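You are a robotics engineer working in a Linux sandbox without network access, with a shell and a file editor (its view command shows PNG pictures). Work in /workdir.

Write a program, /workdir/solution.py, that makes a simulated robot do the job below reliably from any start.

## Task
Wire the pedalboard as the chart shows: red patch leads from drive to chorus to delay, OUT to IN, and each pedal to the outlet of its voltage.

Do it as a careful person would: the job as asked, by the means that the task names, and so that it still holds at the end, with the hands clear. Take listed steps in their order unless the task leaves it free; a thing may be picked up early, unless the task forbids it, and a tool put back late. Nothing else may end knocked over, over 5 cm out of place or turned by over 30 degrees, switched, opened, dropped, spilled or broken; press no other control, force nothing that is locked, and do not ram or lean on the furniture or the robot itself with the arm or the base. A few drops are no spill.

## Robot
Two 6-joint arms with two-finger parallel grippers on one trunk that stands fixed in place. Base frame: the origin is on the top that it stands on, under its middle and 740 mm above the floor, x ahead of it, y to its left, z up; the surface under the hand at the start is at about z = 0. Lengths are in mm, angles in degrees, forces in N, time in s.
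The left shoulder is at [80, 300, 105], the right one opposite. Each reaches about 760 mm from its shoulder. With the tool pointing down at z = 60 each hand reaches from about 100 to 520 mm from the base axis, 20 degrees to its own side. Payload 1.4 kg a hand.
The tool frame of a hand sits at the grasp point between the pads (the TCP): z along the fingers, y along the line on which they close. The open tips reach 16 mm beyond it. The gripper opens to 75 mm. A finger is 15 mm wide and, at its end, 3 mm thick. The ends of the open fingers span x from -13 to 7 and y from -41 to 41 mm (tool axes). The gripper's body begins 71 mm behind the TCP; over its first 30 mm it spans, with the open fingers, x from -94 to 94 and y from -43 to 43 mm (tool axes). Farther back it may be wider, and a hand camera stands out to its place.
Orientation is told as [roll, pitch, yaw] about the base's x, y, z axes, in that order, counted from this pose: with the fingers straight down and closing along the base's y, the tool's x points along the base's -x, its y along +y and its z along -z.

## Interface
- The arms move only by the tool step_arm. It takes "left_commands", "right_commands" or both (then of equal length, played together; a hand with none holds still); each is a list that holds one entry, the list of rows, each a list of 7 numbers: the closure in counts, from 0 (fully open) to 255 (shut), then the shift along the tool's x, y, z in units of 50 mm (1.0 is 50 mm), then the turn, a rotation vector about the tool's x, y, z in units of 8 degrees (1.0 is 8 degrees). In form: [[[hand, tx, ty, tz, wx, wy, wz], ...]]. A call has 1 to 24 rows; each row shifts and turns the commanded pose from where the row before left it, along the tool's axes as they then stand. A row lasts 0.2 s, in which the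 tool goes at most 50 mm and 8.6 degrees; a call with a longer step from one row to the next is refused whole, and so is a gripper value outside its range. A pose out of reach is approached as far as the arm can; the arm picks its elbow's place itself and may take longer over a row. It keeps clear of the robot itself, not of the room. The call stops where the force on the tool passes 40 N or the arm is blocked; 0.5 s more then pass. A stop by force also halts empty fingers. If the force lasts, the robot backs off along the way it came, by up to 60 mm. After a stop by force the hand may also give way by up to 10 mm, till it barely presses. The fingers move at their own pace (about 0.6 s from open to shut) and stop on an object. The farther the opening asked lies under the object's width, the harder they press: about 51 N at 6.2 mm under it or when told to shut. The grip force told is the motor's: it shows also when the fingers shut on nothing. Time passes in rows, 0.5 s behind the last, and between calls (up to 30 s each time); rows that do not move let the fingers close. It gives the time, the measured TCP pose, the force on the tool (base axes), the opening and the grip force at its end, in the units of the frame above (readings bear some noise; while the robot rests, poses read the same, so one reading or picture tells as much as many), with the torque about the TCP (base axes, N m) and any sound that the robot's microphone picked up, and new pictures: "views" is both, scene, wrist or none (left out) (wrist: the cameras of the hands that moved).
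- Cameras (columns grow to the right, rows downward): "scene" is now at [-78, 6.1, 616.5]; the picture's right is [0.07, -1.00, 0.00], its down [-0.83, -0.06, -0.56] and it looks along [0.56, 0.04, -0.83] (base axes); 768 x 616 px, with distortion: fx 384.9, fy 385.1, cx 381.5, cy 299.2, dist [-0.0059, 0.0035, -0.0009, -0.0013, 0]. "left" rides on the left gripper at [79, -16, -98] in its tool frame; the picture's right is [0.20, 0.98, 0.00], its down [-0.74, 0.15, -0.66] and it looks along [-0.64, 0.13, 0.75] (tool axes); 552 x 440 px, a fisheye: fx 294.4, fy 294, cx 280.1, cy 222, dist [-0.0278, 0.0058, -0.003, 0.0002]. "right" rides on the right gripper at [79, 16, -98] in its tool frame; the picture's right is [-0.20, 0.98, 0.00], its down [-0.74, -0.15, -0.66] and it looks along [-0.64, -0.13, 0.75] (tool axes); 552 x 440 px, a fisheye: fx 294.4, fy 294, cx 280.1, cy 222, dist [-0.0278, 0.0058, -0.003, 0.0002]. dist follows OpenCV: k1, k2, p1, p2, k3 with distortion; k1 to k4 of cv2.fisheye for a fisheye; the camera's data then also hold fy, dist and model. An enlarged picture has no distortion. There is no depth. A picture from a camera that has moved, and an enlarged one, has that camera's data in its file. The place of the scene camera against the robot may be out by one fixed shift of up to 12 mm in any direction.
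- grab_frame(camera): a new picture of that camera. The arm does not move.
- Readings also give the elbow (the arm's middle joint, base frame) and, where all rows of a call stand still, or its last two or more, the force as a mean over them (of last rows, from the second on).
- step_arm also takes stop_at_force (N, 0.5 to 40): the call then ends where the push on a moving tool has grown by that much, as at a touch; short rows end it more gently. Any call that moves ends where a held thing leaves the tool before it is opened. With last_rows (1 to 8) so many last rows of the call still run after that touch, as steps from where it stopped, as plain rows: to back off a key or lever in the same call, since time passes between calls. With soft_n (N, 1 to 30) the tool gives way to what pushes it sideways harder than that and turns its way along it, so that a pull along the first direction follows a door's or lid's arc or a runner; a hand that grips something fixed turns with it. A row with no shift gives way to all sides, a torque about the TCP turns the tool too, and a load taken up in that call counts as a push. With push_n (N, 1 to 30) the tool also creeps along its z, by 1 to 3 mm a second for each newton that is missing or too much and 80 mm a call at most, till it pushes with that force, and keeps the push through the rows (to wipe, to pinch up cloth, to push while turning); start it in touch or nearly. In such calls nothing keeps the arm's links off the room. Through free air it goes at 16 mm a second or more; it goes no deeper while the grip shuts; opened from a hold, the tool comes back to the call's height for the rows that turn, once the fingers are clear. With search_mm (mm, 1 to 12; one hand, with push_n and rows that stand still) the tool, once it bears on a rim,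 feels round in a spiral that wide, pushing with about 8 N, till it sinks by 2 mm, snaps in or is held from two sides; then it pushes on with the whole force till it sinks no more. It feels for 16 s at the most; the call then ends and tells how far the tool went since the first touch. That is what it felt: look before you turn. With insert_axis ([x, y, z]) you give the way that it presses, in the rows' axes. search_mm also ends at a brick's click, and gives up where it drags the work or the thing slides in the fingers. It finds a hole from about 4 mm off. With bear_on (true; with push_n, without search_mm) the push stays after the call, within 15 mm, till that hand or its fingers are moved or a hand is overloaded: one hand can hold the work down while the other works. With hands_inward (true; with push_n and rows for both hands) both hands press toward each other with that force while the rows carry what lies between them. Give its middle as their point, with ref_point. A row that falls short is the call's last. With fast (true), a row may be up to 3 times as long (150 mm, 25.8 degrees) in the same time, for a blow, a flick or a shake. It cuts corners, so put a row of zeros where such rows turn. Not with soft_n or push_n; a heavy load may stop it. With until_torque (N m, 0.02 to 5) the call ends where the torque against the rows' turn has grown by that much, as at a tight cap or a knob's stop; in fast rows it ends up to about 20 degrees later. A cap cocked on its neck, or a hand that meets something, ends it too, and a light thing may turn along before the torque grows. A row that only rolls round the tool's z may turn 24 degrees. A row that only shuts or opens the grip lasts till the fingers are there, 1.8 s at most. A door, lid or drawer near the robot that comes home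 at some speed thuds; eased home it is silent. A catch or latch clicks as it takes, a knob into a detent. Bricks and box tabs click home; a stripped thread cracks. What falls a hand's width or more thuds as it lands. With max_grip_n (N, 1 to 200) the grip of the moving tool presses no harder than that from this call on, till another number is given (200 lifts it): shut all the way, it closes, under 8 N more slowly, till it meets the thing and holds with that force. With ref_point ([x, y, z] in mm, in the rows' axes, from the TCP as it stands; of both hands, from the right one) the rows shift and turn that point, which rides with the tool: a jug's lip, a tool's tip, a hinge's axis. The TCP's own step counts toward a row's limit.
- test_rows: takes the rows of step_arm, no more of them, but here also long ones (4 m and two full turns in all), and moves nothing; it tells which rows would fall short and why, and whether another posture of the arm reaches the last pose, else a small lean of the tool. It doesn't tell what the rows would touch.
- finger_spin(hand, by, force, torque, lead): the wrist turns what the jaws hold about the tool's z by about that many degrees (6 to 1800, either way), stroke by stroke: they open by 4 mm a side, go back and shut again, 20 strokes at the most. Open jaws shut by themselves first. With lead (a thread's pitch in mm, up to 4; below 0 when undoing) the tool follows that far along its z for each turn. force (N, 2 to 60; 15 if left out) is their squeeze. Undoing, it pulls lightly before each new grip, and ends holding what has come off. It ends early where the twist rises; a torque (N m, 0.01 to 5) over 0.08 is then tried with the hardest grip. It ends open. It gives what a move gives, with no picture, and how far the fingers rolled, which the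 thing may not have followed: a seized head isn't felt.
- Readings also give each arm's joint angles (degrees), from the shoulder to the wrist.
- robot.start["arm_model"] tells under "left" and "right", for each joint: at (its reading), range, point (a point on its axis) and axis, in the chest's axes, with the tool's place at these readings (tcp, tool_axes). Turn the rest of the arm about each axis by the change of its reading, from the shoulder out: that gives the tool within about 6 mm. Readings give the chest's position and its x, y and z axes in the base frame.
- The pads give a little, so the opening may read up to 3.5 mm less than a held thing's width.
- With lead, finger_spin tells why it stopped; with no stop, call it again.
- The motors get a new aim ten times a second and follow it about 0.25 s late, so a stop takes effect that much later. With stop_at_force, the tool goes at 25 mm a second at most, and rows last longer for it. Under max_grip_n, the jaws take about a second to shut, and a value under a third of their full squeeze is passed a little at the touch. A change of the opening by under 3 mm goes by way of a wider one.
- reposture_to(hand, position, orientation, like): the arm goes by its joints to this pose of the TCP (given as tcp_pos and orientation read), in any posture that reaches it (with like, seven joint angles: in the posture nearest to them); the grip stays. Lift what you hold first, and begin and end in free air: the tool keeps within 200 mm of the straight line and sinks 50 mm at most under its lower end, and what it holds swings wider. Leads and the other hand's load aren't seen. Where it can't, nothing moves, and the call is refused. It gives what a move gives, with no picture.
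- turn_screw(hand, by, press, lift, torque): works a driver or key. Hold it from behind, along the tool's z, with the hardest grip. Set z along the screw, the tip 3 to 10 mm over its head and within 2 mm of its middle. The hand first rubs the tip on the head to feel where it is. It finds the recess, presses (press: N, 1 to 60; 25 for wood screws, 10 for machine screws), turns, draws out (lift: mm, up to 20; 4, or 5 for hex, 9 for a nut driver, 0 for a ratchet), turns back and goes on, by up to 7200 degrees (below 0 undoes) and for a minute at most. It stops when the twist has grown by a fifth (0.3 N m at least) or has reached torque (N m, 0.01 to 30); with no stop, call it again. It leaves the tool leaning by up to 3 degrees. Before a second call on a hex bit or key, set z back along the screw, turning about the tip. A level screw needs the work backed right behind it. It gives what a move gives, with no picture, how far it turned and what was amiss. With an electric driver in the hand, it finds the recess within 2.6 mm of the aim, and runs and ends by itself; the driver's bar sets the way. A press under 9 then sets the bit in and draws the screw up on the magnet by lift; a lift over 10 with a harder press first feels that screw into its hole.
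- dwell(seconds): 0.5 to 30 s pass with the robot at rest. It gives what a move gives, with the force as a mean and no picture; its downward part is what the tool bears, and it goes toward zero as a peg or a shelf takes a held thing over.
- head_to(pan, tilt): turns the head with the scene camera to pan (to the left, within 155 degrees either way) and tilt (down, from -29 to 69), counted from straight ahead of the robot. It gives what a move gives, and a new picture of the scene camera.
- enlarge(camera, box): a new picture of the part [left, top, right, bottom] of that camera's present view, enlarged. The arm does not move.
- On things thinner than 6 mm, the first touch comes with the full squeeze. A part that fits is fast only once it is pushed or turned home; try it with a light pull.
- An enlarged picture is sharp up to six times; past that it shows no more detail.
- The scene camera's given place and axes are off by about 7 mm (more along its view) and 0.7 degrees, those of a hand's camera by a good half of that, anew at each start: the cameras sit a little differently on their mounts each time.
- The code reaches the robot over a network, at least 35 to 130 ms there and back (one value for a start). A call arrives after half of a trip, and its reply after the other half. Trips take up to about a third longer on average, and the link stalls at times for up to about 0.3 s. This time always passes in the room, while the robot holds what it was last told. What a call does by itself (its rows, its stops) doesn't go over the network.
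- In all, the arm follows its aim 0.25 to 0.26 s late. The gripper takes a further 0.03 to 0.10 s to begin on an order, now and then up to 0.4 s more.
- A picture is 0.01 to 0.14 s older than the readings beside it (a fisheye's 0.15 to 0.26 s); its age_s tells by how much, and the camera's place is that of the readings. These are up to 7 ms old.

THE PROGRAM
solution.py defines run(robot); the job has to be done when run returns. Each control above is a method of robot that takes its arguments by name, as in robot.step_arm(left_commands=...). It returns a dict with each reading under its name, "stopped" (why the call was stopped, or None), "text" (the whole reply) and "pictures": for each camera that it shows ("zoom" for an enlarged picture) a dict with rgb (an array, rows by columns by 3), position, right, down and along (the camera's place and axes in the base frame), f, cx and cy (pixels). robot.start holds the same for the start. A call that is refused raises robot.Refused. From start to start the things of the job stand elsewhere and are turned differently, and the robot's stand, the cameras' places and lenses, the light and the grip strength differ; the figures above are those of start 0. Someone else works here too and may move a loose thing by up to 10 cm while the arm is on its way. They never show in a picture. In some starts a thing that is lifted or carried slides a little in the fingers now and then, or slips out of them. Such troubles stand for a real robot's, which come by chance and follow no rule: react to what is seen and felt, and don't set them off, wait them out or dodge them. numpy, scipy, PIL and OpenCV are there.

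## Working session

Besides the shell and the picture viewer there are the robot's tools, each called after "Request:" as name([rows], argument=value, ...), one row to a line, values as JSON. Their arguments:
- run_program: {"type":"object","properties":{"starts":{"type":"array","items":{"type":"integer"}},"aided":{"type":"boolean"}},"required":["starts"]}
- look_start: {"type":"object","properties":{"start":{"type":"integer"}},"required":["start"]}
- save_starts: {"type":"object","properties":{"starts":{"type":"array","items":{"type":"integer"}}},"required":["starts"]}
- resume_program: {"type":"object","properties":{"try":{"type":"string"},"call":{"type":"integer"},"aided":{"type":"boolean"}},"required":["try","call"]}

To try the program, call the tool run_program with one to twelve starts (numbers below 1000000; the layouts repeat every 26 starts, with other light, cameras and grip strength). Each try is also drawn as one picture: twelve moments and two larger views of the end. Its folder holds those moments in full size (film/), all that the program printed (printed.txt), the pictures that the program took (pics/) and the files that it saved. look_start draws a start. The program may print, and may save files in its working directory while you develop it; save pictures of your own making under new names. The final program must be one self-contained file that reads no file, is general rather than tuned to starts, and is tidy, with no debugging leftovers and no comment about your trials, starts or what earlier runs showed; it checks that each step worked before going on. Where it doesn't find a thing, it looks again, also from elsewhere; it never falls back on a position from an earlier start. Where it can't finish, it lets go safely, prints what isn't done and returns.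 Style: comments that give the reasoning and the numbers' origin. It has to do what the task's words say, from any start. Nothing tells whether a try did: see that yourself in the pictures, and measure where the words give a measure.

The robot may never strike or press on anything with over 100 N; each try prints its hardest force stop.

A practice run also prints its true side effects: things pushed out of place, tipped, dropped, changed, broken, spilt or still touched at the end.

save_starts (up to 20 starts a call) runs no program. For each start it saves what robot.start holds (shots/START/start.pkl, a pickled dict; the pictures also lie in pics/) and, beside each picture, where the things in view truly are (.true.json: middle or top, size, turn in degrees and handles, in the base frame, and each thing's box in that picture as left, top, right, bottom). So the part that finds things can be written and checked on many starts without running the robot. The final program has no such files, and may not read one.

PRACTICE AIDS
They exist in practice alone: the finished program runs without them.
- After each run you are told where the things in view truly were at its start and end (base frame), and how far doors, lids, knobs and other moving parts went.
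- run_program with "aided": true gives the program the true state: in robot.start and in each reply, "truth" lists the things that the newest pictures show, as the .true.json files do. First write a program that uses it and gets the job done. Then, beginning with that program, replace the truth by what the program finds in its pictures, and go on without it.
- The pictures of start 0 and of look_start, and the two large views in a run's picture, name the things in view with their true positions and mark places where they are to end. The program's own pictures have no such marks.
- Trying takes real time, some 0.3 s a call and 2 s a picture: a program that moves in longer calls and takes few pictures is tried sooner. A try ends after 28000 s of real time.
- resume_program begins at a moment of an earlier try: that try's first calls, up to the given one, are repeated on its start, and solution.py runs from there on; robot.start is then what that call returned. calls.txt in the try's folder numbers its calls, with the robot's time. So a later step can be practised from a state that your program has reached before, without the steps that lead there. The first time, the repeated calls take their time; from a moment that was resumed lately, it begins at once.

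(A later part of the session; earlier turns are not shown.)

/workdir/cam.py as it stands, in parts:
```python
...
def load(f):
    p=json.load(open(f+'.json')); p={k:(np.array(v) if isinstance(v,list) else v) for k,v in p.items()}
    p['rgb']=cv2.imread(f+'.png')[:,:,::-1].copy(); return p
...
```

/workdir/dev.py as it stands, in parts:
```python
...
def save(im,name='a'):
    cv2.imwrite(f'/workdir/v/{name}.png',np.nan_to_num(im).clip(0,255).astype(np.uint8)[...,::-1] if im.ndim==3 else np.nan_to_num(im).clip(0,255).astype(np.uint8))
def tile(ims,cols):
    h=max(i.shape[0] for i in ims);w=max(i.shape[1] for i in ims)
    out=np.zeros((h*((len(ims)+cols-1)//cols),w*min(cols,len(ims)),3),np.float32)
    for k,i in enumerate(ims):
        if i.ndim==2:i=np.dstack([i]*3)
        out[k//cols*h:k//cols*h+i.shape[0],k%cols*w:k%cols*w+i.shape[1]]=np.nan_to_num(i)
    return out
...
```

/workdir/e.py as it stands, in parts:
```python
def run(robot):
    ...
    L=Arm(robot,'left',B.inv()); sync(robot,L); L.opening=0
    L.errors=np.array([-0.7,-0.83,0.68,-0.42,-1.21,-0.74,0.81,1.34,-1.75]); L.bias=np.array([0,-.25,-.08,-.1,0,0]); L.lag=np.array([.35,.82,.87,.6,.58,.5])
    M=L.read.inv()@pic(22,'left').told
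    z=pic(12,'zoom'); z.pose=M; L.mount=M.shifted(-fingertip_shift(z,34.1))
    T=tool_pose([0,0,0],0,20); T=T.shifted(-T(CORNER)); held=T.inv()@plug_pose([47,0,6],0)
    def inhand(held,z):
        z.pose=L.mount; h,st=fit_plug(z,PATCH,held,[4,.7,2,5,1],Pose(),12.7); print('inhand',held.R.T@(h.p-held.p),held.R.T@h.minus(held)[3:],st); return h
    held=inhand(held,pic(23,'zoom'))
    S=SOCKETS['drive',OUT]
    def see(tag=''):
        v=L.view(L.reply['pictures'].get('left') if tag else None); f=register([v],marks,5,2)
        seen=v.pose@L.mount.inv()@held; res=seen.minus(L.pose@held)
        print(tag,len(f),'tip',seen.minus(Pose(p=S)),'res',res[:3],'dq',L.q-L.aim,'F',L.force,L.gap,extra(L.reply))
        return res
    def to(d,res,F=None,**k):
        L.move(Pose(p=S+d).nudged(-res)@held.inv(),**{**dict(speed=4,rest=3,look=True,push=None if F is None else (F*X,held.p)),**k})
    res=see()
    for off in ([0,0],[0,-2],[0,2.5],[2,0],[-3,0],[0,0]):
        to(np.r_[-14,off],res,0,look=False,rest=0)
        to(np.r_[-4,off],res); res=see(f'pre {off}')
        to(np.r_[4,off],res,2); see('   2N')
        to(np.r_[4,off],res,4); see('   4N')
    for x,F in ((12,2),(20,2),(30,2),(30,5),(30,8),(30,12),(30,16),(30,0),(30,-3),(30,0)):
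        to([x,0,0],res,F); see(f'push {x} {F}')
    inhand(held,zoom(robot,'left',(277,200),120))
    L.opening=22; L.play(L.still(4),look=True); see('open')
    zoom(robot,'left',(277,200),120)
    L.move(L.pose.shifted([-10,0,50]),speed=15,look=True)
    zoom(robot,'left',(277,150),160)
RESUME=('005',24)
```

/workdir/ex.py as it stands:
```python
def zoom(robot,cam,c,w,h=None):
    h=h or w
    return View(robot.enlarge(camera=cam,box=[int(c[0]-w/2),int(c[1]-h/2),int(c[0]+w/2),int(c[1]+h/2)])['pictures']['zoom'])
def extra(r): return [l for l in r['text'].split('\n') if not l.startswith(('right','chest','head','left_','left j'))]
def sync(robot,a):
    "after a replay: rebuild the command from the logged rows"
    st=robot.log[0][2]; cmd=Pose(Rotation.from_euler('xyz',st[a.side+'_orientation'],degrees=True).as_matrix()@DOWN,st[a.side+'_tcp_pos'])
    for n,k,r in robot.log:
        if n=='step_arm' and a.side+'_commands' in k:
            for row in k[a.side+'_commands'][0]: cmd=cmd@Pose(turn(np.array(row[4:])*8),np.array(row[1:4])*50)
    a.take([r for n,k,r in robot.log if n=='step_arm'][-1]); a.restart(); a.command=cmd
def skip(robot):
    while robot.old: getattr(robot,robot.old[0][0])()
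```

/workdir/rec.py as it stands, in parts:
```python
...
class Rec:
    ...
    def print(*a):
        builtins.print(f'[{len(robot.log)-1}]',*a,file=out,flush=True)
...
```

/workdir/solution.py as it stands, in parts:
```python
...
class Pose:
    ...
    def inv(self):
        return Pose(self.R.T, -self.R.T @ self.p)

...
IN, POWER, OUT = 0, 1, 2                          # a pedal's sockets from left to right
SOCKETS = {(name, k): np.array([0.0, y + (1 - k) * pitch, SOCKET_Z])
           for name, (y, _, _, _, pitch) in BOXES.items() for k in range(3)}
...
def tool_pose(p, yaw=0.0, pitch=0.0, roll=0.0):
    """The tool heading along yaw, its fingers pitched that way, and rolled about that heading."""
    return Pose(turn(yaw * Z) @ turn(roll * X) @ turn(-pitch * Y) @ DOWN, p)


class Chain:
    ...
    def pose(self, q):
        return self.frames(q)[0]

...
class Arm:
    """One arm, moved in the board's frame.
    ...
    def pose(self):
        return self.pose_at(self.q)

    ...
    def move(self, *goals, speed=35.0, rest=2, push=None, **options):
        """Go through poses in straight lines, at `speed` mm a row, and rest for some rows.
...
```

Request:
resume_program(try="runs/005_start0", call=24)

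```text
start 0: the program ran to its end; ended at 101 s after 40 calls; force stops 0; side effects: none; picture: runs/009_start0/film.png
truly, at the start (base frame, mm): red patch lead middle [158.0, 316.0, 3.0]; patch plug middle [229.0, 239.0, 7.0], turned -14.0 degrees; patch plug middle [195.0, 218.0, 7.0], turned -22.0 degrees; red patch lead middle [331.0, 256.0, 3.0]; patch plug middle [349.0, 153.0, 7.0], turned -47.0 degrees; patch plug middle [309.0, 154.0, 7.0], turned -55.0 degrees; black power lead middle [218.0, -146.0, 2.0]; black power plug middle [221.0, 5.0, 6.0], turned -1.0 degrees; black power plug middle [261.0, -1.0, 6.0], turned 2.0 degrees; black power lead middle [339.0, -130.0, 2.0]; black power plug middle [314.0, 11.0, 6.0], turned 24.0 degrees; black power plug middle [352.0, 23.0, 6.0], turned 24.0 degrees; black power lead middle [467.0, -275.0, 2.0]; black power plug middle [597.0, -199.0, 6.0], turned -60.0 degrees; black power plug middle [612.0, -236.0, 6.0], turned -56.0 degrees; pedalboard middle [458.0, 83.0, 40.0], turned -90.0 degrees
truly, at the end (base frame, mm): red patch lead middle [158.0, 316.0, 3.0]; patch plug middle [229.0, 239.0, 7.0], turned -129.0 degrees; patch plug middle [195.0, 218.0, 7.0], turned -22.0 degrees; red patch lead middle [270.0, 254.0, 22.0]; patch plug middle [357.0, 225.0, 7.0], turned -126.0 degrees; patch plug middle [376.0, 239.0, 40.0], turned -98.0 degrees; black power lead middle [218.0, -146.0, 2.0]; black power plug middle [221.0, 5.0, 6.0], turned -1.0 degrees; black power plug middle [261.0, -1.0, 6.0], turned 2.0 degrees; black power lead middle [339.0, -130.0, 2.0]; black power plug middle [314.0, 11.0, 6.0], turned 24.0 degrees; black power plug middle [352.0, 23.0, 6.0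], turned 24.0 degrees; black power lead middle [467.0, -275.0, 2.0]; black power plug middle [597.0, -199.0, 6.0], turned -60.0 degrees; black power plug middle [612.0, -236.0, 6.0], turned -56.0 degrees; pedalboard middle [458.0, 83.0, 40.0], turned -90.0 degrees
```

```bash
cd /workdir && cat runs/009_start0/out.txt | cut -c1-280
```

```text
[24] inhand [ 0.35 -0.09 -0.43] [ 0.    0.3  -0.09] 0.6690236075040531
[25]  12 tip [-18.26  -3.29  -5.63  -0.12   0.85  -0.55] res [ 1.6  -2.49 -0.19] dq [0. 0. 0. 0. 0. 0.] F [-5.8 -0.3 -1. ] 12.7 ['t: 33.3']
[27] pre [0, 0] 10 tip [-4.93 -0.14 -0.47 -0.03 -0.04 -0.23] res [ 1.06 -2.63 -0.33] dq [ 0.03 -0.03  0.09 -0.02  0.02 -0.16] F [-5.   0.  -1.4] 12.3 ['t: 38.3']
[28]    2N 10 tip [ 9.01  0.25  0.38 -0.06 -0.77  0.01] res [ 0.69 -2.59 -0.79] dq [-0.19  0.2   0.   -1.26  0.06 -0.19] F [-5.9 -0.4 -2.3] 12.3 ['t: 40.3']
[29]    4N 10 tip [ 9.86  0.25  0.41 -0.07 -0.9  -0.02] res [ 0.19 -2.96 -0.92] dq [-0.21  0.23  0.04 -1.61  0.22 -0.23] F [-7.4  1.1 -3. ] 12.3 ['t: 42.0']
[31] pre [0, -2] 10 tip [ 0.32 -1.24 -0.42 -0.06 -1.18 -0.19] res [ 1.18 -2.55 -0.62] dq [ 0.13 -0.23  0.24 -1.25  0.12 -0.18] F [-5.3  0.9 -1.1] 12.3 ['t: 45.5']
[32]    2N 10 tip [ 9.36  0.23  0.37 -0.03 -0.71  0.11] res [ 0.55 -2.65 -0.9 ] dq [-0.11  0.28 -0.54 -0.69  0.28  0.03] F [-6.3  0.8 -1.2] 12.3 ['t: 47.2']
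[33]    4N 10 tip [10.11  0.23  0.4  -0.15 -0.84  0.03] res [ 0.05 -2.97 -1.16] dq [-0.33  0.3  -0.54 -0.97  0.05 -0.2 ] F [-8.4  1.2 -2.1] 12.3 ['t: 48.9']
[35] pre [0, 2.5] 10 tip [-3.22 -0.07  3.57 -0.01 -0.1   0.12] res [ 1.07 -2.38 -0.38] dq [-0.    0.08 -0.24  0.09 -0.01  0.11] F [-5.6  0.2 -0.8] 12.3 ['t: 52.4']
[36]    2N 9 tip [ 5.29  0.17  0.69 -0.07 -0.06  0.07] res [ 0.61 -2.88 -0.96] dq [-0.08  0.2   0.21 -0.69  0.17  0.02] F [-7.1  0.6 -3.2] 12.3 ['t: 54.3']
[37]    4N 10 tip [ 8.8   0.22  0.6  -0.14 -0.51 -0.03] res [-0.   -2.68 -1.1 ] dq [-0.27  0.54  0.1  -1.57  0.04 -0.21] F [-7.   0.5 -3.5] 12.3 ['t: 56.0']
[39] pre [2, 0] 10 tip [ 0.26  0.28  0.76 -0.17 -1.09 -0.12] res [ 0.93 -2.35 -0.57] dq [ 0.24  0.01  0.18 -1.29  0.19  0.07] F [-5.6  0.2 -1.9] 12.3 ['t: 59.6']
[40]    2N 10 tip [ 8.92  0.22  0.5  -0.7  -0.76 -0.14] res [ 0.59 -3.26 -0.91] dq [-0.25  0.17  0.02 -1.29 -0.38 -0.1 ] F [-6.4  1.3 -3.1] 12.3 ['t: 61.5']
[41]    4N 10 tip [10.25  0.21  0.49 -0.63 -0.85 -0.14] res [-0.02 -3.09 -1.01] dq [-0.27  0.42 -0.17 -1.56 -0.34 -0.13] F [-8.1  0.5 -3. ] 12.3 ['t: 63.2']
[43] pre [-3, 0] 10 tip [-2.61 -2.37  0.46  0.14 -0.14 -0.01] res [ 0.82 -2.32 -0.66] dq [-0.08  0.06 -0.09 -0.2   0.14 -0.05] F [-5.5 -0.5 -2.5] 12.3 ['t: 66.6']
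[44]    2N 10 tip [ 8.66  0.17  0.57  0.17 -0.7   0.75] res [ 0.94 -2.27 -0.84] dq [-0.45  0.07  0.1  -1.04  0.42  0.1 ] F [-5.6  1.2 -1.4] 12.3 ['t: 68.5']
[45]    4N 10 tip [ 9.6   0.18  0.53  0.15 -0.84  0.68] res [ 0.14 -2.48 -1.27] dq [-0.54  0.24 -0.07 -1.24  0.44  0.  ] F [-7.5  1.9 -2.7] 12.3 ['t: 70.2']
[47] pre [0, 0] 10 tip [-4.06  0.56  0.97  0.06 -0.22  0.29] res [ 1.21 -2.45 -0.44] dq [-0.03 -0.19  0.01  0.16  0.12  0.19] F [-5.8 -0.5 -2.3] 12.3 ['t: 73.8']
[48]    2N 11 tip [ 7.7   0.26  0.81 -0.14 -0.25  0.27] res [ 0.86 -2.77 -0.73] dq [-0.21  0.23 -0.25 -0.62  0.06  0.1 ] F [-5.7 -0.6 -3.2] 12.3 ['t: 75.4']
[49]    4N 10 tip [ 8.74  0.22  0.67 -0.19 -0.48  0.12] res [ 0.46 -2.84 -1.04] dq [-0.27  0.35 -0.33 -0.87  0.05 -0.07] F [-4.8 -0.6 -3.1] 12.3 ['t: 77.2']
[50] push 12 2 11 tip [10.83  0.19  0.49 -0.09 -0.04  0.16] res [ 0.64 -2.94 -0.86] dq [-0.02 -0.49  0.4  -0.23  0.12  0.2 ] F [-8.9  0.2  0.6] 12.3 ['t: 79.0']
[51] push 20 2 11 tip [15.69  0.2   0.46  0.02  0.38  0.09] res [ 0.39 -3.21 -0.96] dq [ 0.06 -0.68  0.4   0.47  0.18  0.13] F [-9.   0.  -0.1] 12.3 ['t: 81.0']
[52] push 30 2 11 tip [17.16  0.17  0.29  0.04  1.97 -0.16] res [ 0.47 -3.38 -0.98] dq [ 0.11 -1.17  0.43  2.48 -0.19  0.09] F [-10.8  -0.1   1.3] 12.3 ['t: 82.8']
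[53] push 30 5 12 tip [17.2   0.16  0.17 -0.11  2.36 -0.19] res [-0.42 -3.44 -1.29] dq [-0.04 -0.76 -0.14  2.9  -0.4  -0.04] F [-14.5   0.4   1.7] 12.3 ['t: 84.5']
[54] push 30 8 11 tip [17.3   0.17  0.12 -0.15  2.38 -0.23] res [-1.36 -3.53 -1.51] dq [-0.05 -0.72 -0.16  2.69 -0.33  0.03] F [-16.3  -0.1   0.9] 12.3 ['t: 86.2']
[55] push 30 12 11 tip [18.69  0.16  0.1  -0.21  2.19 -0.21] res [-2.48 -3.52 -2.08] dq [-0.15 -0.59 -0.29  2.27 -0.38 -0.09] F [-18.4  -0.6   0.6] 12.3 ['t: 88.1']
[56] push 30 16 12 tip [24.47  0.17  0.22 -0.28  1.1  -0.02] res [-3.87 -3.51 -2.8 ] dq [-0.28 -0.23 -0.42  0.75 -0.19 -0.1 ] F [-21.    0.2  -0.7] 12.3 ['t: 90.0']
[57] push 30 0 12 tip [24.47  0.18  0.24 -0.31  1.07 -0.01] res [ 0.71 -3.09 -1.01] dq [-0.18 -0.32 -0.21  1.51 -0.4  -0.15] F [-5.1 -0.6 -0.6] 12.3 ['t: 93.3']
[58] push 30 -3 12 tip [24.46  0.17  0.21 -0.32  1.11 -0.01] res [ 1.46 -2.69 -0.4 ] dq [-0.24 -0.21 -0.28  1.72 -0.68 -0.19] F [-2.6 -1.1 -0.5] 12.3 ['t: 95.0']
[59] push 30 0 12 tip [24.45  0.17  0.21 -0.33  1.13 -0.  ] res [ 0.61 -3.23 -0.77] dq [-0.27 -0.22 -0.28  1.57 -0.52 -0.13] F [-5.8 -0.1 -0.3] 12.3 ['t: 96.7']
[60] inhand [ 0.33  0.52 -0.68] [0.   0.23 0.46] 0.5690894888609451
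[61] open 12 tip [24.37 -0.05  0.17 -0.41  1.15 -0.03] res [ 1.03 -2.62 -0.81] dq [-0.18 -0.32 -0.18  1.54 -0.62 -0.14] F [ 0.4 -0.5 -0.3] 22.5 ['t: 99.2']
```

```bash
cd /workdir && ls runs/009_start0/pics | tail -8; cat > t4.py <<'E'
from dev import *
import sys
fs=sorted(glob.glob('runs/009_start0/pics/*zoom.png'))[-3:]
save(tile([cv2.imread(f)[...,::-1].astype(np.float32) for f in fs],3))
E
python t4.py
```

```text
079_left.json
079_left.png
081_zoom.json
081_zoom.png
082_left.json
082_left.png
083_zoom.json
083_zoom.png
```

View /workdir/v/a.png

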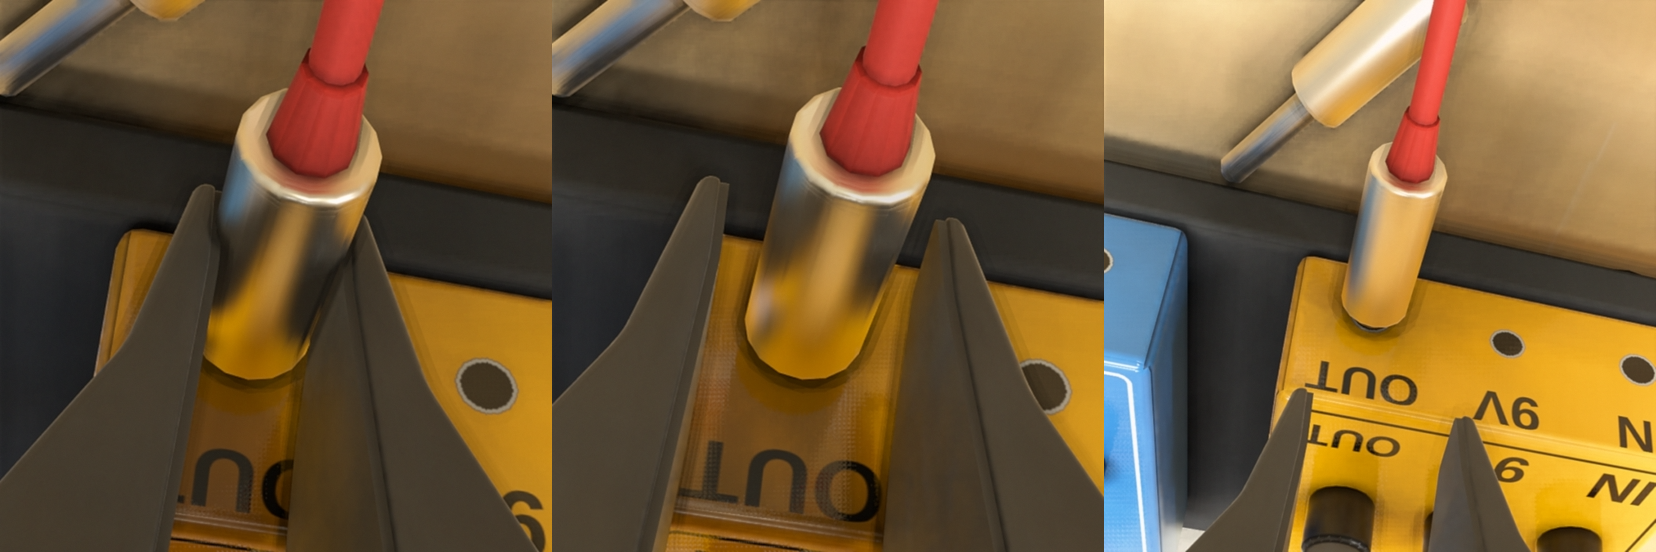

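```bash
cd /workdir && python - <<'E'
s=open('e.py').read()
a=s.index("    res=see()\n"); b=s.index("    inhand(held,zoom")
s=s[:a]+'''    res=see()
    to([-14,.2,.5],res,0,look=False,rest=0)
    to([-4,.2,.5],res); res=see(f'pre')
    depth=2
    for F in (2,4,6,8,10,12,14,16,18,20,23,26,30,0,-3,-6,0):
        to([depth+(2 if F>0 else 0),.2,.5],res,F); r=see(f'push {depth:.1f} {F}')
        depth=(L.pose@held).p[0]+r[0]
'''+s[b:]
open('e.py','w').write(s)
E
cat src/*.py ex.py e.py rec.py > solution.py
```

```text
(no output)
```

Request:
resume_program(try="runs/005_start0", call=24)

```text
start 0: the program ran to its end; ended at 76 s after 25 calls; force stops 0; side effects: none; picture: runs/010_start0/film.png
truly, at the start (base frame, mm): red patch lead middle [158.0, 316.0, 3.0]; patch plug middle [229.0, 239.0, 7.0], turned -14.0 degrees; patch plug middle [195.0, 218.0, 7.0], turned -22.0 degrees; red patch lead middle [331.0, 256.0, 3.0]; patch plug middle [349.0, 153.0, 7.0], turned -47.0 degrees; patch plug middle [309.0, 154.0, 7.0], turned -55.0 degrees; black power lead middle [218.0, -146.0, 2.0]; black power plug middle [221.0, 5.0, 6.0], turned -1.0 degrees; black power plug middle [261.0, -1.0, 6.0], turned 2.0 degrees; black power lead middle [339.0, -130.0, 2.0]; black power plug middle [314.0, 11.0, 6.0], turned 24.0 degrees; black power plug middle [352.0, 23.0, 6.0], turned 24.0 degrees; black power lead middle [467.0, -275.0, 2.0]; black power plug middle [597.0, -199.0, 6.0], turned -60.0 degrees; black power plug middle [612.0, -236.0, 6.0], turned -56.0 degrees; pedalboard middle [458.0, 83.0, 40.0], turned -90.0 degrees
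truly, at the end (base frame, mm): red patch lead middle [158.0, 316.0, 3.0]; patch plug middle [229.0, 239.0, 7.0], turned -138.0 degrees; patch plug middle [195.0, 218.0, 7.0], turned -22.0 degrees; red patch lead middle [310.0, 266.0, 16.0]; patch plug middle [389.0, 206.0, 7.0], turned -139.0 degrees; patch plug middle [407.0, 246.0, 40.0], turned -90.0 degrees; black power lead middle [218.0, -146.0, 2.0]; black power plug middle [221.0, 5.0, 6.0], turned -1.0 degrees; black power plug middle [261.0, -1.0, 6.0], turned 2.0 degrees; black power lead middle [339.0, -130.0, 2.0]; black power plug middle [314.0, 11.0, 6.0], turned 24.0 degrees; black power plug middle [352.0, 23.0, 6.0], turned 24.0 degrees; black power lead middle [467.0, -275.0, 2.0]; black power plug middle [597.0, -199.0, 6.0], turned -60.0 degrees; black power plug middle [612.0, -236.0, 6.0], turned -56.0 degrees; pedalboard middle [476.0, 84.0, 40.0], turned -94.0 degrees
```

```bash
cd /workdir && cat runs/010_start0/out.txt | cut -c1-280
```

```text
[24] inhand [ 0.35 -0.09 -0.43] [ 0.    0.3  -0.09] 0.6690236075040531
[25]  12 tip [-18.26  -3.29  -5.63  -0.11   0.85  -0.55] res [ 1.61 -2.49 -0.19] dq [0. 0. 0. 0. 0. 0.] F [-5.8 -0.3 -1. ] 12.7 ['t: 33.3']
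[27] pre 10 tip [-5.6  -0.33  0.15 -0.13  0.07  0.1 ] res [ 1.1  -2.65 -0.3 ] dq [ 0.09 -0.18  0.2   0.01 -0.02  0.27] F [-5.2 -0.1 -1.5] 12.3 ['t: 38.3']
[28] push 2.0 2 10 tip [ 8.72  0.27  0.41 -0.16 -0.77  0.14] res [ 0.68 -2.51 -0.84] dq [-0.11  0.19  0.11 -1.35  0.11 -0.05] F [-5.9 -0.5 -2.6] 12.3 ['t: 40.2']
[29] push 8.7 4 10 tip [12.85  0.27  0.39  0.05 -0.44 -0.  ] res [ 0.15 -2.93 -1.08] dq [ 0.01  0.    0.12 -0.83  0.31 -0.1 ] F [-9.1  0.6 -2.7] 12.3 ['t: 41.9']
[30] push 12.8 6 10 tip [17.05  0.26  0.41 -0.04 -0.79  0.04] res [-0.51 -3.12 -1.57] dq [-0.04 -0.14  0.25 -1.12  0.33  0.03] F [-13.2   0.6  -2.9] 12.3 ['t: 43.6']
[31] push 17.0 8 10 tip [18.63  0.23  0.37 -0.06 -0.28 -0.16] res [-1.16 -3.35 -1.73] dq [-0.03 -0.24  0.18 -0.56  0.27 -0.12] F [-14.4   0.7  -1.2] 12.3 ['t: 45.3']
[32] push 18.6 10 10 tip [19.33  0.22  0.32 -0.12 -0.03 -0.12] res [-1.67 -3.6  -2.09] dq [-0.1  -0.37  0.24 -0.51  0.18 -0.1 ] F [-17.4   1.6  -1.8] 12.3 ['t: 47.0']
[33] push 19.3 12 11 tip [23.74  0.19  0.49 -0.07 -0.64 -0.09] res [-2.07 -3.49 -2.28] dq [-0.15 -0.01  0.02 -1.24  0.29 -0.19] F [-16.7   1.1  -3. ] 12.3 ['t: 48.7']
[34] push 23.7 14 11 tip [25.    0.23  0.52 -0.08 -0.63 -0.04] res [-2.73 -3.66 -2.46] dq [-0.06 -0.63  0.65 -1.34  0.37 -0.02] F [-24.    1.9  -2.3] 12.3 ['t: 50.4']
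[35] push 25.0 16 11 tip [25.06  0.23  0.6   0.13 -0.7  -0.11] res [-5.7  -4.15 -2.89] dq [-0.17 -0.39  0.33 -1.37  0.41 -0.5 ] F [-22.1   1.2  -1.5] 12.3 ['t: 52.1']
[36] push 25.1 18 0 tip [44.15  6.91  5.8   1.38 -3.85 -0.47] res [-0.  0.  0.] dq [-0.48  0.32  0.03 -4.12  1.29 -1.79] F [-18.5   2.5 -10.5] 12.3 ['t: 53.8']
[37] push 44.2 20 0 tip [61.1   9.2   6.74  2.   -3.9  -1.31] res [-0.  0.  0.] dq [-0.6  -0.28  0.5  -4.03  1.46 -2.9 ] F [-25.6   3.3  -5. ] 12.4 ['t: 56.1']
[38] push 61.1 23 0 tip [56.26  8.52  3.44  2.52 -0.06 -2.51] res [-0. -0.  0.] dq [0. 0. 0. 0. 0. 0.] F [ 1.1 -1.5  0.2] 12.3 ['t: 58.0', 'stops so far: 1', 'stopped in row 7 (left hand): the arm was blocked (hand on something outside); the commanded pose is now the measured one
[39] push 56.3 26 0 tip [56.06  8.39  3.43  2.52 -0.05 -2.31] res [-0.  0.  0.] dq [0. 0. 0. 0. 0. 0.] F [ 1.  -0.8 -2. ] 12.3 ['t: 61.4', 'stops so far: 2', 'stopped in row 14 (left hand): the arm was blocked (hand on something outside); the commanded pose is now the measured on
[40] push 56.1 30 0 tip [55.56  8.51  3.32  2.43 -0.04 -2.25] res [-0. -0.  0.] dq [0. 0. 0. 0. 0. 0.] F [-0.1  0.3 -1.8] 12.3 ['t: 64.9', 'stops so far: 3', 'stopped in row 15 (left hand): the arm was blocked (hand on something outside); the commanded pose is now the measured on
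[41] push 55.6 0 0 tip [54.63  5.79  2.27  2.05  0.18 -2.19] res [-0. -0.  0.] dq [-0.    0.06 -0.45  0.63  0.81 -2.86] F [-2.8  3.2  5.2] 12.3 ['t: 66.5', 'stops so far: 3']
[42] push 54.6 -3 0 tip [53.92  5.53  2.66  1.76 -0.3  -1.69] res [-0. -0.  0.] dq [ 0.01 -0.31  0.05  0.02  0.79 -2.31] F [7.  1.5 2.8] 12.3 ['t: 68.2', 'stops so far: 3']
[43] push 53.9 -6 0 tip [51.64  5.79  1.6   1.76  0.11 -1.59] res [-0.  0.  0.] dq [ 0.   -0.24  0.07  0.33  0.76 -2.2 ] F [10.   2.   2.4] 12.3 ['t: 69.8', 'stops so far: 3']
[44] push 51.6 0 0 tip [54.63  6.48  3.13  1.94 -0.89 -1.3 ] res [-0.  0.  0.] dq [-0.04 -0.04 -0.15 -0.59  1.16 -2.11] F [5.7 1.4 1.8] 12.3 ['t: 71.9', 'stops so far: 3']
[45] inhand [ 0.64 -0.19 -1.14] [-0.    1.   -0.47] 0.5903376913331573
[46] open 0 tip [53.88  7.73  3.18  1.57 -0.79  1.16] res [-0.  0.  0.] dq [ 0.03 -0.06 -0.19 -0.31  1.68  0.41] F [2.8 1.  1.5] 22.2 ['t: 73.8', 'stops so far: 3']
```

```bash
cd /workdir && cat > t4.py <<'E'
from dev import *
import sys
fs=sorted(glob.glob('runs/010_start0/pics/*zoom.png'))[-3:]
save(tile([cv2.imread(f)[...,::-1].astype(np.float32) for f in fs],3))
E
python t4.py; grep -i -c "sound\|click" runs/010_start0/out.txt; sed -n 14,15p runs/010_start0/out.txt | cut -c200-900; cat runs/010_start0/printed.txt | head
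```

```text
0
s blocked (hand on something outside); the commanded pose is now the measured one']
as blocked (hand on something outside); the commanded pose is now the measured one']
```

View /workdir/v/a.png

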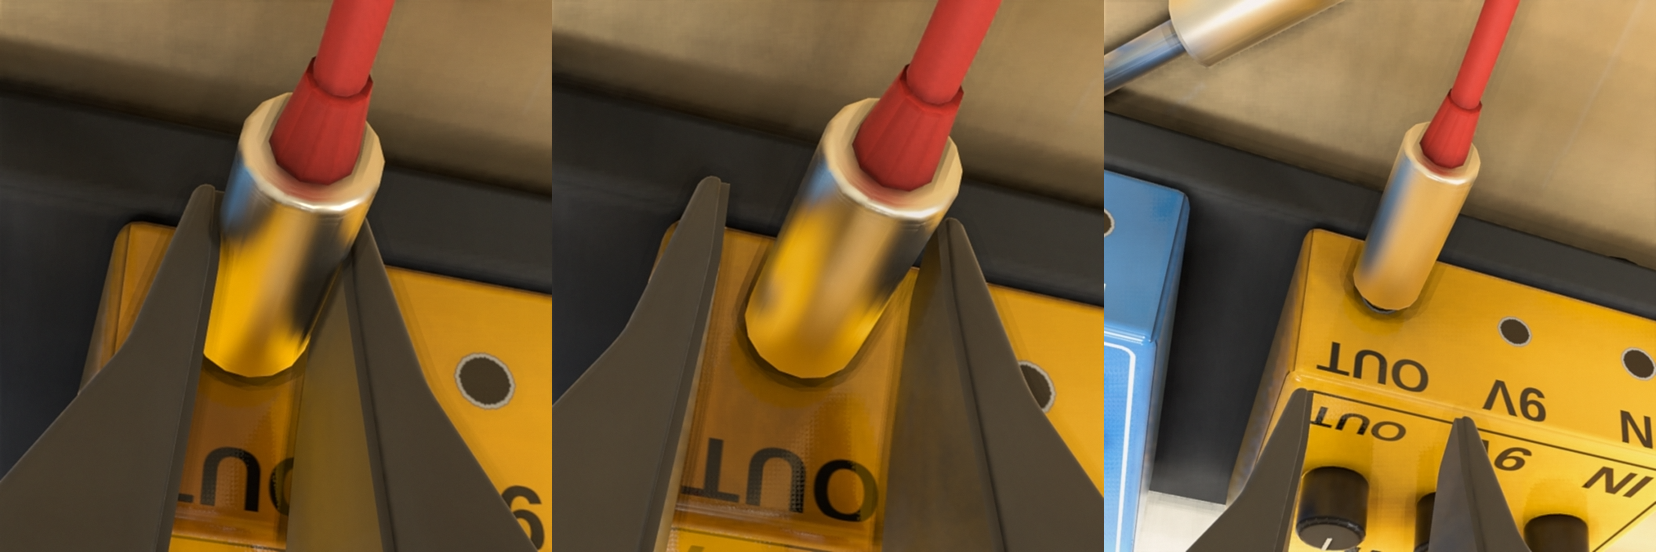

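View /workdir/runs/010_start0/film.png

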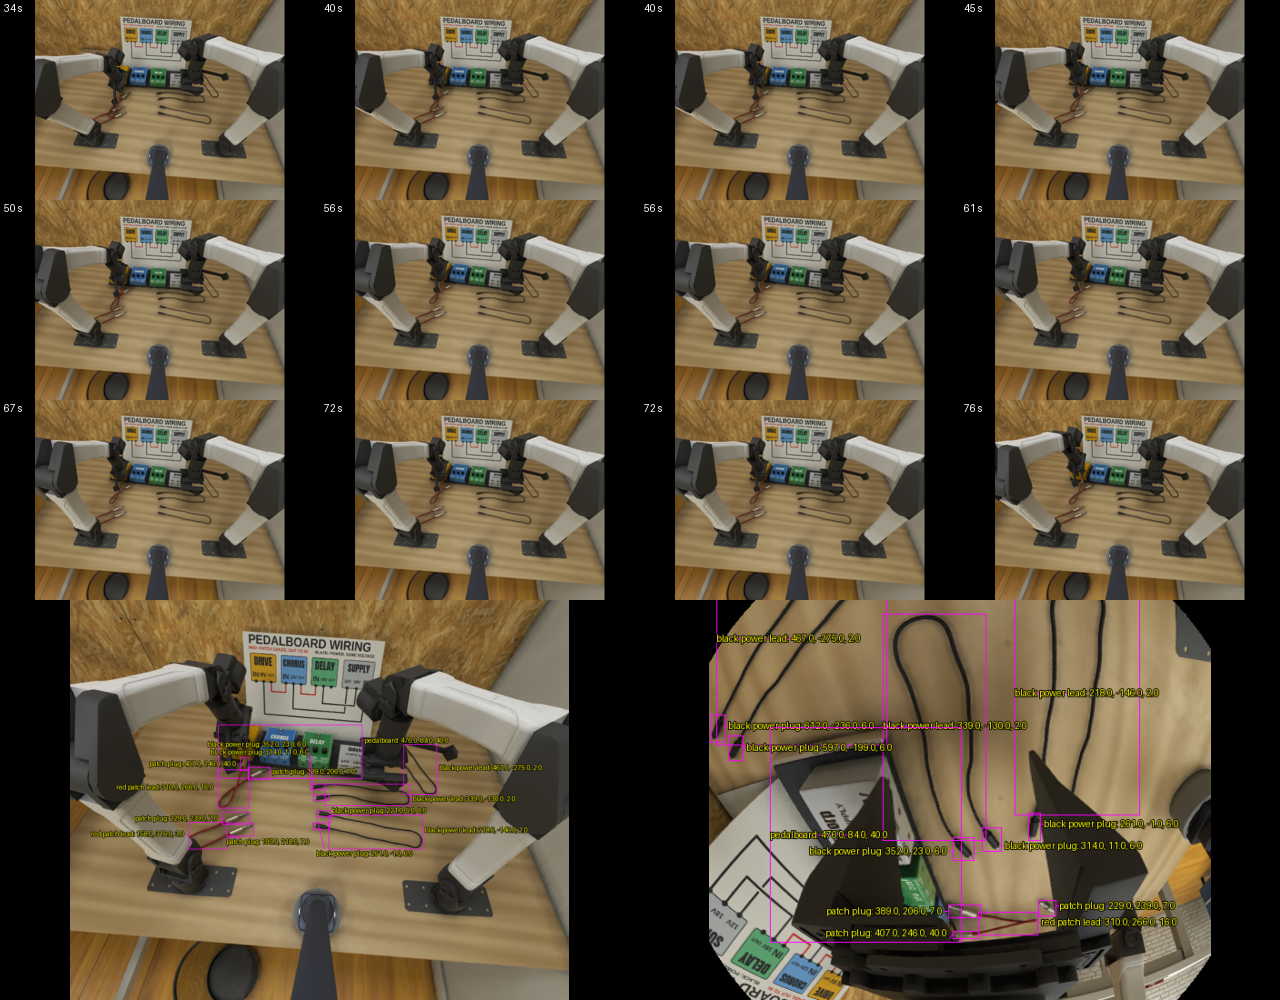

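```bash
cd /workdir && python - <<'E'
import json
t=json.load(open('shots/0/'+[f for f in __import__('os').listdir('shots/0') if 'scene' in f and 'true' in f][0])) if any('true' in f for f in __import__('os').listdir('shots/0')) else None
print(t)
E
ls shots/0 shots/0/* | head -30
python - <<'E'
s=open('/workdir/e.py').read()
s=s.replace("S=SOCKETS['drive',OUT]","S=SOCKETS['delay',IN]; R=Arm(robot,'right',B.inv()); sync(robot,R); R.move(tool_pose([-90,-330,160]))")
a=s.index("    res=see()\n"); b=s.index("    inhand(held,zoom")
s=s[:a]+'''    res=see()
    to([-60,150,30],res,0,look=False,rest=0,speed=20)
    to([-60,0,30],res,0,look=False,rest=0,speed=20)
    to([-24,0,0],res,speed=20); res=see('far')
    to([-4,.2,.5],res); res=see(f'pre')
    depth=2
    for F in (2,2,2,2,2,2,3,4,5,6,7,8,9,10,11,12,14,16,18,20,22,24,26,0,-2,-4,-6,-8,-10,-12,-14,-16):
        if depth<0 and F<0: break
        to([depth+2*np.sign(F),.2,.5],res,F); r=see(f'push {depth:.1f} {F}')
        depth=min(30,(L.pose@held).p[0]+r[0])
    to([-20,0,0],res,0)
'''+s[b:]
s=s[:s.index("    L.opening=22")]+"RESUME=('005',24)\n"
open('/workdir/e.py','w').write(s)
E
cat src/*.py ex.py e.py rec.py > solution.py
```

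```text
None
shots/0/start.pkl

shots/0:
pics
start.pkl

shots/0/pics:
000_left.json
000_left.png
000_left.true.json
000_right.json
000_right.png
000_right.true.json
000_scene.json
000_scene.png
000_scene.true.json
```

Request:
resume_program(try="runs/005_start0", call=24)

```text
start 0: the program ran to its end; ended at 102 s after 39 calls; force stops 0; side effects: pb patch b is still touched; picture: runs/011_start0/film.png
truly, at the start (base frame, mm): red patch lead middle [158.0, 316.0, 3.0]; patch plug middle [229.0, 239.0, 7.0], turned -14.0 degrees; patch plug middle [195.0, 218.0, 7.0], turned -22.0 degrees; red patch lead middle [331.0, 256.0, 3.0]; patch plug middle [349.0, 153.0, 7.0], turned -47.0 degrees; patch plug middle [309.0, 154.0, 7.0], turned -55.0 degrees; black power lead middle [218.0, -146.0, 2.0]; black power plug middle [221.0, 5.0, 6.0], turned -1.0 degrees; black power plug middle [261.0, -1.0, 6.0], turned 2.0 degrees; black power lead middle [339.0, -130.0, 2.0]; black power plug middle [314.0, 11.0, 6.0], turned 24.0 degrees; black power plug middle [352.0, 23.0, 6.0], turned 24.0 degrees; black power lead middle [467.0, -275.0, 2.0]; black power plug middle [597.0, -199.0, 6.0], turned -60.0 degrees; black power plug middle [612.0, -236.0, 6.0], turned -56.0 degrees; pedalboard middle [458.0, 83.0, 40.0], turned -90.0 degrees
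truly, at the end (base frame, mm): red patch lead middle [158.0, 316.0, 3.0]; patch plug middle [229.0, 239.0, 7.0], turned -30.0 degrees; patch plug middle [194.0, 218.0, 7.0], turned 28.0 degrees; red patch lead middle [219.0, 83.0, 14.0]; patch plug middle [276.0, 184.0, 7.0], turned -46.0 degrees; patch plug middle [335.0, 66.0, 36.0], turned -146.0 degrees; black power lead middle [216.0, -146.0, 2.0]; black power plug middle [202.0, 6.0, 6.0], turned 12.0 degrees; black power plug middle [261.0, -1.0, 6.0], turned 2.0 degrees; black power lead middle [339.0, -130.0, 2.0]; black power plug middle [314.0, 11.0, 6.0], turned 24.0 degrees; black power plug middle [352.0, 23.0, 6.0], turned 24.0 degrees; black power lead middle [467.0, -275.0, 2.0]; black power plug middle [597.0, -199.0, 6.0], turned -60.0 degrees; black power plug middle [612.0, -236.0, 6.0], turned -56.0 degrees; pedalboard middle [475.0, 81.0, 40.0], turned -87.0 degrees
```

```bash
cd /workdir && cat runs/011_start0/out.txt | cut -c1-250
```

```text
[24] inhand [ 0.35 -0.09 -0.43] [ 0.    0.3  -0.09] 0.6690236075040531
[26]  11 tip [-17.67 172.8   -5.26  -0.15   0.7   -0.52] res [ 2.2  -2.4   0.19] dq [0. 0. 0. 0. 0. 0.] F [-5.8 -0.3 -1. ] 12.7 ['t: 33.3']
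[29] far 20 tip [-27.72  -0.25  -2.51   0.09   0.4   -0.09] res [-1.77 -2.8  -2.98] dq [-0.11 -0.27  0.23 -0.25 -0.15 -0.23] F [-4.3  3.6 -2.1] 12.3 ['t: 45.6']
[30] pre 22 tip [-2.9  -1.8   2.31 -0.31 -0.3  -0.2 ] res [-1.5  -3.23 -3.04] dq [ 0.1  -0.05 -0.27 -0.01  0.02 -0.02] F [-5.5  3.2 -1.3] 12.3 ['t: 48.4']
[31] push 2.0 2 21 tip [ 6.84  0.29  0.67 -0.13 -0.4   0.08] res [-2.03 -3.62 -3.43] dq [-0.27  0.06 -0.03 -0.54  0.2  -0.17] F [-5.4  4.8 -2.4] 12.3 ['t: 50.1']
[32] push 6.8 2 21 tip [ 9.7   0.19  0.36  0.12 -0.21 -0.07] res [-2.18 -3.71 -3.6 ] dq [-0.01 -0.01  0.04 -0.27  0.39 -0.05] F [-7.6  4.  -3.2] 12.3 ['t: 51.9']
[33] push 9.7 2 21 tip [10.1   0.19  0.35  0.31  0.13 -0.3 ] res [-2.11 -3.95 -3.5 ] dq [ 0.13 -0.13  0.09  0.21  0.25 -0.11] F [-9.2  4.4 -2. ] 12.3 ['t: 53.5']
[34] push 10.1 2 21 tip [10.1   0.19  0.35  0.29  0.18 -0.29] res [-2.11 -3.91 -3.6 ] dq [ 0.13 -0.25  0.23  0.12  0.17 -0.12] F [-7.8  4.7 -2. ] 12.3 ['t: 55.1']
[35] push 10.1 2 21 tip [10.1   0.18  0.35  0.28  0.24 -0.29] res [-2.09 -3.91 -3.53] dq [ 0.1  -0.19  0.14  0.23  0.1  -0.13] F [-8.1  4.2 -1.2] 12.3 ['t: 56.6']
[36] push 10.1 2 21 tip [10.11  0.19  0.35  0.27  0.27 -0.28] res [-2.08 -3.9  -3.52] dq [ 0.1  -0.19  0.14  0.23  0.1  -0.13] F [-7.8  3.4 -1.1] 12.3 ['t: 58.1']
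[37] push 10.1 3 21 tip [10.64  0.19  0.34  0.27  0.41 -0.22] res [-2.53 -3.98 -3.56] dq [-0.03  0.03 -0.2   0.41  0.03 -0.14] F [-9.3  5.5 -2.2] 12.3 ['t: 59.7']
[38] push 10.6 4 21 tip [10.85  0.19  0.35  0.26  0.42 -0.21] res [-2.83 -4.07 -3.56] dq [-0.02  0.04 -0.21  0.44  0.06 -0.04] F [-10.1   4.5  -2. ] 12.3 ['t: 61.3']
[39] push 10.9 5 21 tip [11.17  0.19  0.38  0.28  0.36 -0.29] res [-2.83 -3.8  -3.82] dq [ 0.02 -0.   -0.18  0.37  0.11 -0.11] F [-9.6  2.1 -2.3] 12.3 ['t: 62.8']
[40] push 11.2 6 21 tip [16.71  0.19  0.37 -0.28 -0.25  0.15] res [-2.94 -4.03 -3.95] dq [-0.46  0.12 -0.12 -0.72  0.14 -0.12] F [-8.1  2.4 -3. ] 12.3 ['t: 64.4']
[41] push 16.7 7 21 tip [17.91  0.15  0.31  0.05 -0.06 -0.29] res [-3.44 -4.   -4.15] dq [-0.04 -0.34  0.43 -0.57  0.29 -0.14] F [-13.6   4.1  -2. ] 12.3 ['t: 66.1']
[42] push 17.9 8 21 tip [18.29  0.14  0.3   0.31  0.27 -0.28] res [-3.81 -4.05 -4.02] dq [ 0.02 -0.03 -0.07  0.08  0.36  0.02] F [-14.    5.2  -1.5] 12.3 ['t: 67.7']
[43] push 18.3 9 21 tip [18.5   0.15  0.3   0.29  0.26 -0.26] res [-4.12 -4.05 -4.21] dq [ 0.04 -0.09 -0.01 -0.01  0.42  0.02] F [-15.3   4.1  -2.7] 12.3 ['t: 69.2']
[44] push 18.5 10 21 tip [18.85  0.13  0.33  0.36  0.18 -0.39] res [-4.38 -4.29 -4.39] dq [-0.04 -0.09 -0.05 -0.01  0.37 -0.15] F [-14.9   2.6  -2.2] 12.3 ['t: 70.8']
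[45] push 18.8 11 21 tip [19.04  0.13  0.33  0.34  0.23 -0.39] res [-4.58 -4.37 -4.49] dq [-0.04 -0.08 -0.1   0.04  0.4  -0.06] F [-16.6   3.2  -1.9] 12.3 ['t: 72.3']
[46] push 19.0 12 21 tip [19.26  0.11  0.29  0.35  0.31 -0.43] res [-4.68 -4.41 -4.41] dq [-0.04 -0.14  0.06 -0.15  0.44 -0.17] F [-17.7   5.1  -2.4] 12.3 ['t: 73.8']
[47] push 19.3 14 21 tip [19.58  0.12  0.35  0.34  0.24 -0.44] res [-5.29 -4.49 -4.64] dq [-0.07 -0.1  -0.04 -0.17  0.52 -0.12] F [-19.3   3.8  -2.8] 12.3 ['t: 75.4']
[48] push 19.6 16 17 tip [25.02  0.15  0.49 -0.22 -0.44  0.03] res [-5.71 -4.39 -5.01] dq [-0.48  0.07 -0.08 -1.23  0.65  0.03] F [-18.8   3.8  -3. ] 12.3 ['t: 77.0']
[49] push 25.0 18 2 tip [31.48  5.02  5.46  0.05 -1.3   0.78] res [-0. -0.  0.] dq [-0.08 -0.42  0.47 -0.82  0.75  0.32] F [-26.2   6.9  -3.5] 12.3 ['t: 78.7']
[50] push 30.0 20 0 tip [35.19  4.47  5.92  0.33 -1.19  0.99] res [-0. -0.  0.] dq [ 0.2  -0.29  0.14 -0.26  1.04  0.76] F [-29.7   5.4  -2.8] 12.3 ['t: 80.3']
[51] push 30.0 22 0 tip [37.77  4.    6.17  0.06 -1.59  1.18] res [-0. -0.  0.] dq [ 0.06 -0.2   0.1  -0.8   1.09  0.8 ] F [-27.8   3.3  -2.1] 12.3 ['t: 81.8']
[52] push 30.0 24 0 tip [43.23  2.68  7.09 -0.47 -2.41  1.46] res [-0. -0.  0.] dq [-0.2   0.05 -0.14 -1.78  1.18  0.77] F [-26.3   3.9  -3.8] 12.3 ['t: 83.3']
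[53] push 30.0 26 0 tip [47.38 -0.37  6.68 -1.27 -3.04  1.51] res [-0. -0.  0.] dq [0. 0. 0. 0. 0. 0.] F [-1.   0.  -1.2] 12.3 ['t: 85.3', 'stops so far: 1', 'stopped in row 4 (left hand): the arm was blocked (hand on something outside); the commande
[54] push 30.0 0 0 tip [44.58 -2.65  6.49 -1.38 -2.94  0.98] res [ 0. -0.  0.] dq [-0.14  0.39 -0.2  -3.1   0.69  0.48] F [ 6.6 -5.3 -1.4] 12.3 ['t: 87.5', 'stops so far: 1']
[55] push 30.0 -2 0 tip [43.55 -2.25  6.   -1.47 -2.84  1.24] res [-0. -0.  0.] dq [-0.3   0.59 -0.39 -3.05  0.61  0.61] F [ 8.4 -3.6 -0.9] 12.3 ['t: 89.0', 'stops so far: 1']
[56] push 30.0 -4 0 tip [42.23 -2.3   5.61 -1.57 -2.74  1.1 ] res [-0. -0.  0.] dq [-0.26  0.38 -0.04 -3.2   0.45  0.56] F [ 8.8 -3.4 -1.4] 12.3 ['t: 90.5', 'stops so far: 1']
[57] push 30.0 -6 0 tip [41.71 -2.22  5.32 -1.57 -2.64  1.2 ] res [-0. -0.  0.] dq [-0.23  0.38 -0.02 -3.11  0.42  0.7 ] F [12.4 -4.  -0.6] 12.3 ['t: 91.9', 'stops so far: 1']
[58] push 30.0 -8 0 tip [41.19 -2.23  5.14 -1.57 -2.54  1.2 ] res [-0. -0.  0.] dq [-0.22  0.37  0.   -3.03  0.37  0.74] F [13.2 -4.   0.6] 12.3 ['t: 93.3', 'stops so far: 1']
[59] push 30.0 -10 0 tip [40.17 -2.43  4.85 -1.57 -2.43  1.21] res [-0. -0.  0.] dq [-0.13  0.32  0.11 -2.98  0.33  0.85] F [14.7 -5.9  0.2] 12.3 ['t: 94.8', 'stops so far: 1']
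[60] push 30.0 -12 0 tip [35.03 -2.38  4.64 -1.51 -1.73  0.95] res [-0. -0.  0.] dq [ 0.12 -0.08  0.44 -2.3  -0.04  0.96] F [14.6 -3.6 -0.6] 12.3 ['t: 96.2', 'stops so far: 1']
[61] push 30.0 -14 0 tip [-53.05  22.09 -16.65   4.69  16.03  -2.3 ] res [-0. -0.  0.] dq [ 2.31 -0.87  2.83 13.67 -6.76  0.85] F [ 1.2 -0.1  1.7] 12.3 ['t: 97.7', 'stops so far: 1']
[63] inhand [ 0.2   0.19 -2.  ] [0.   2.32 0.25] 0.641588681248904
```

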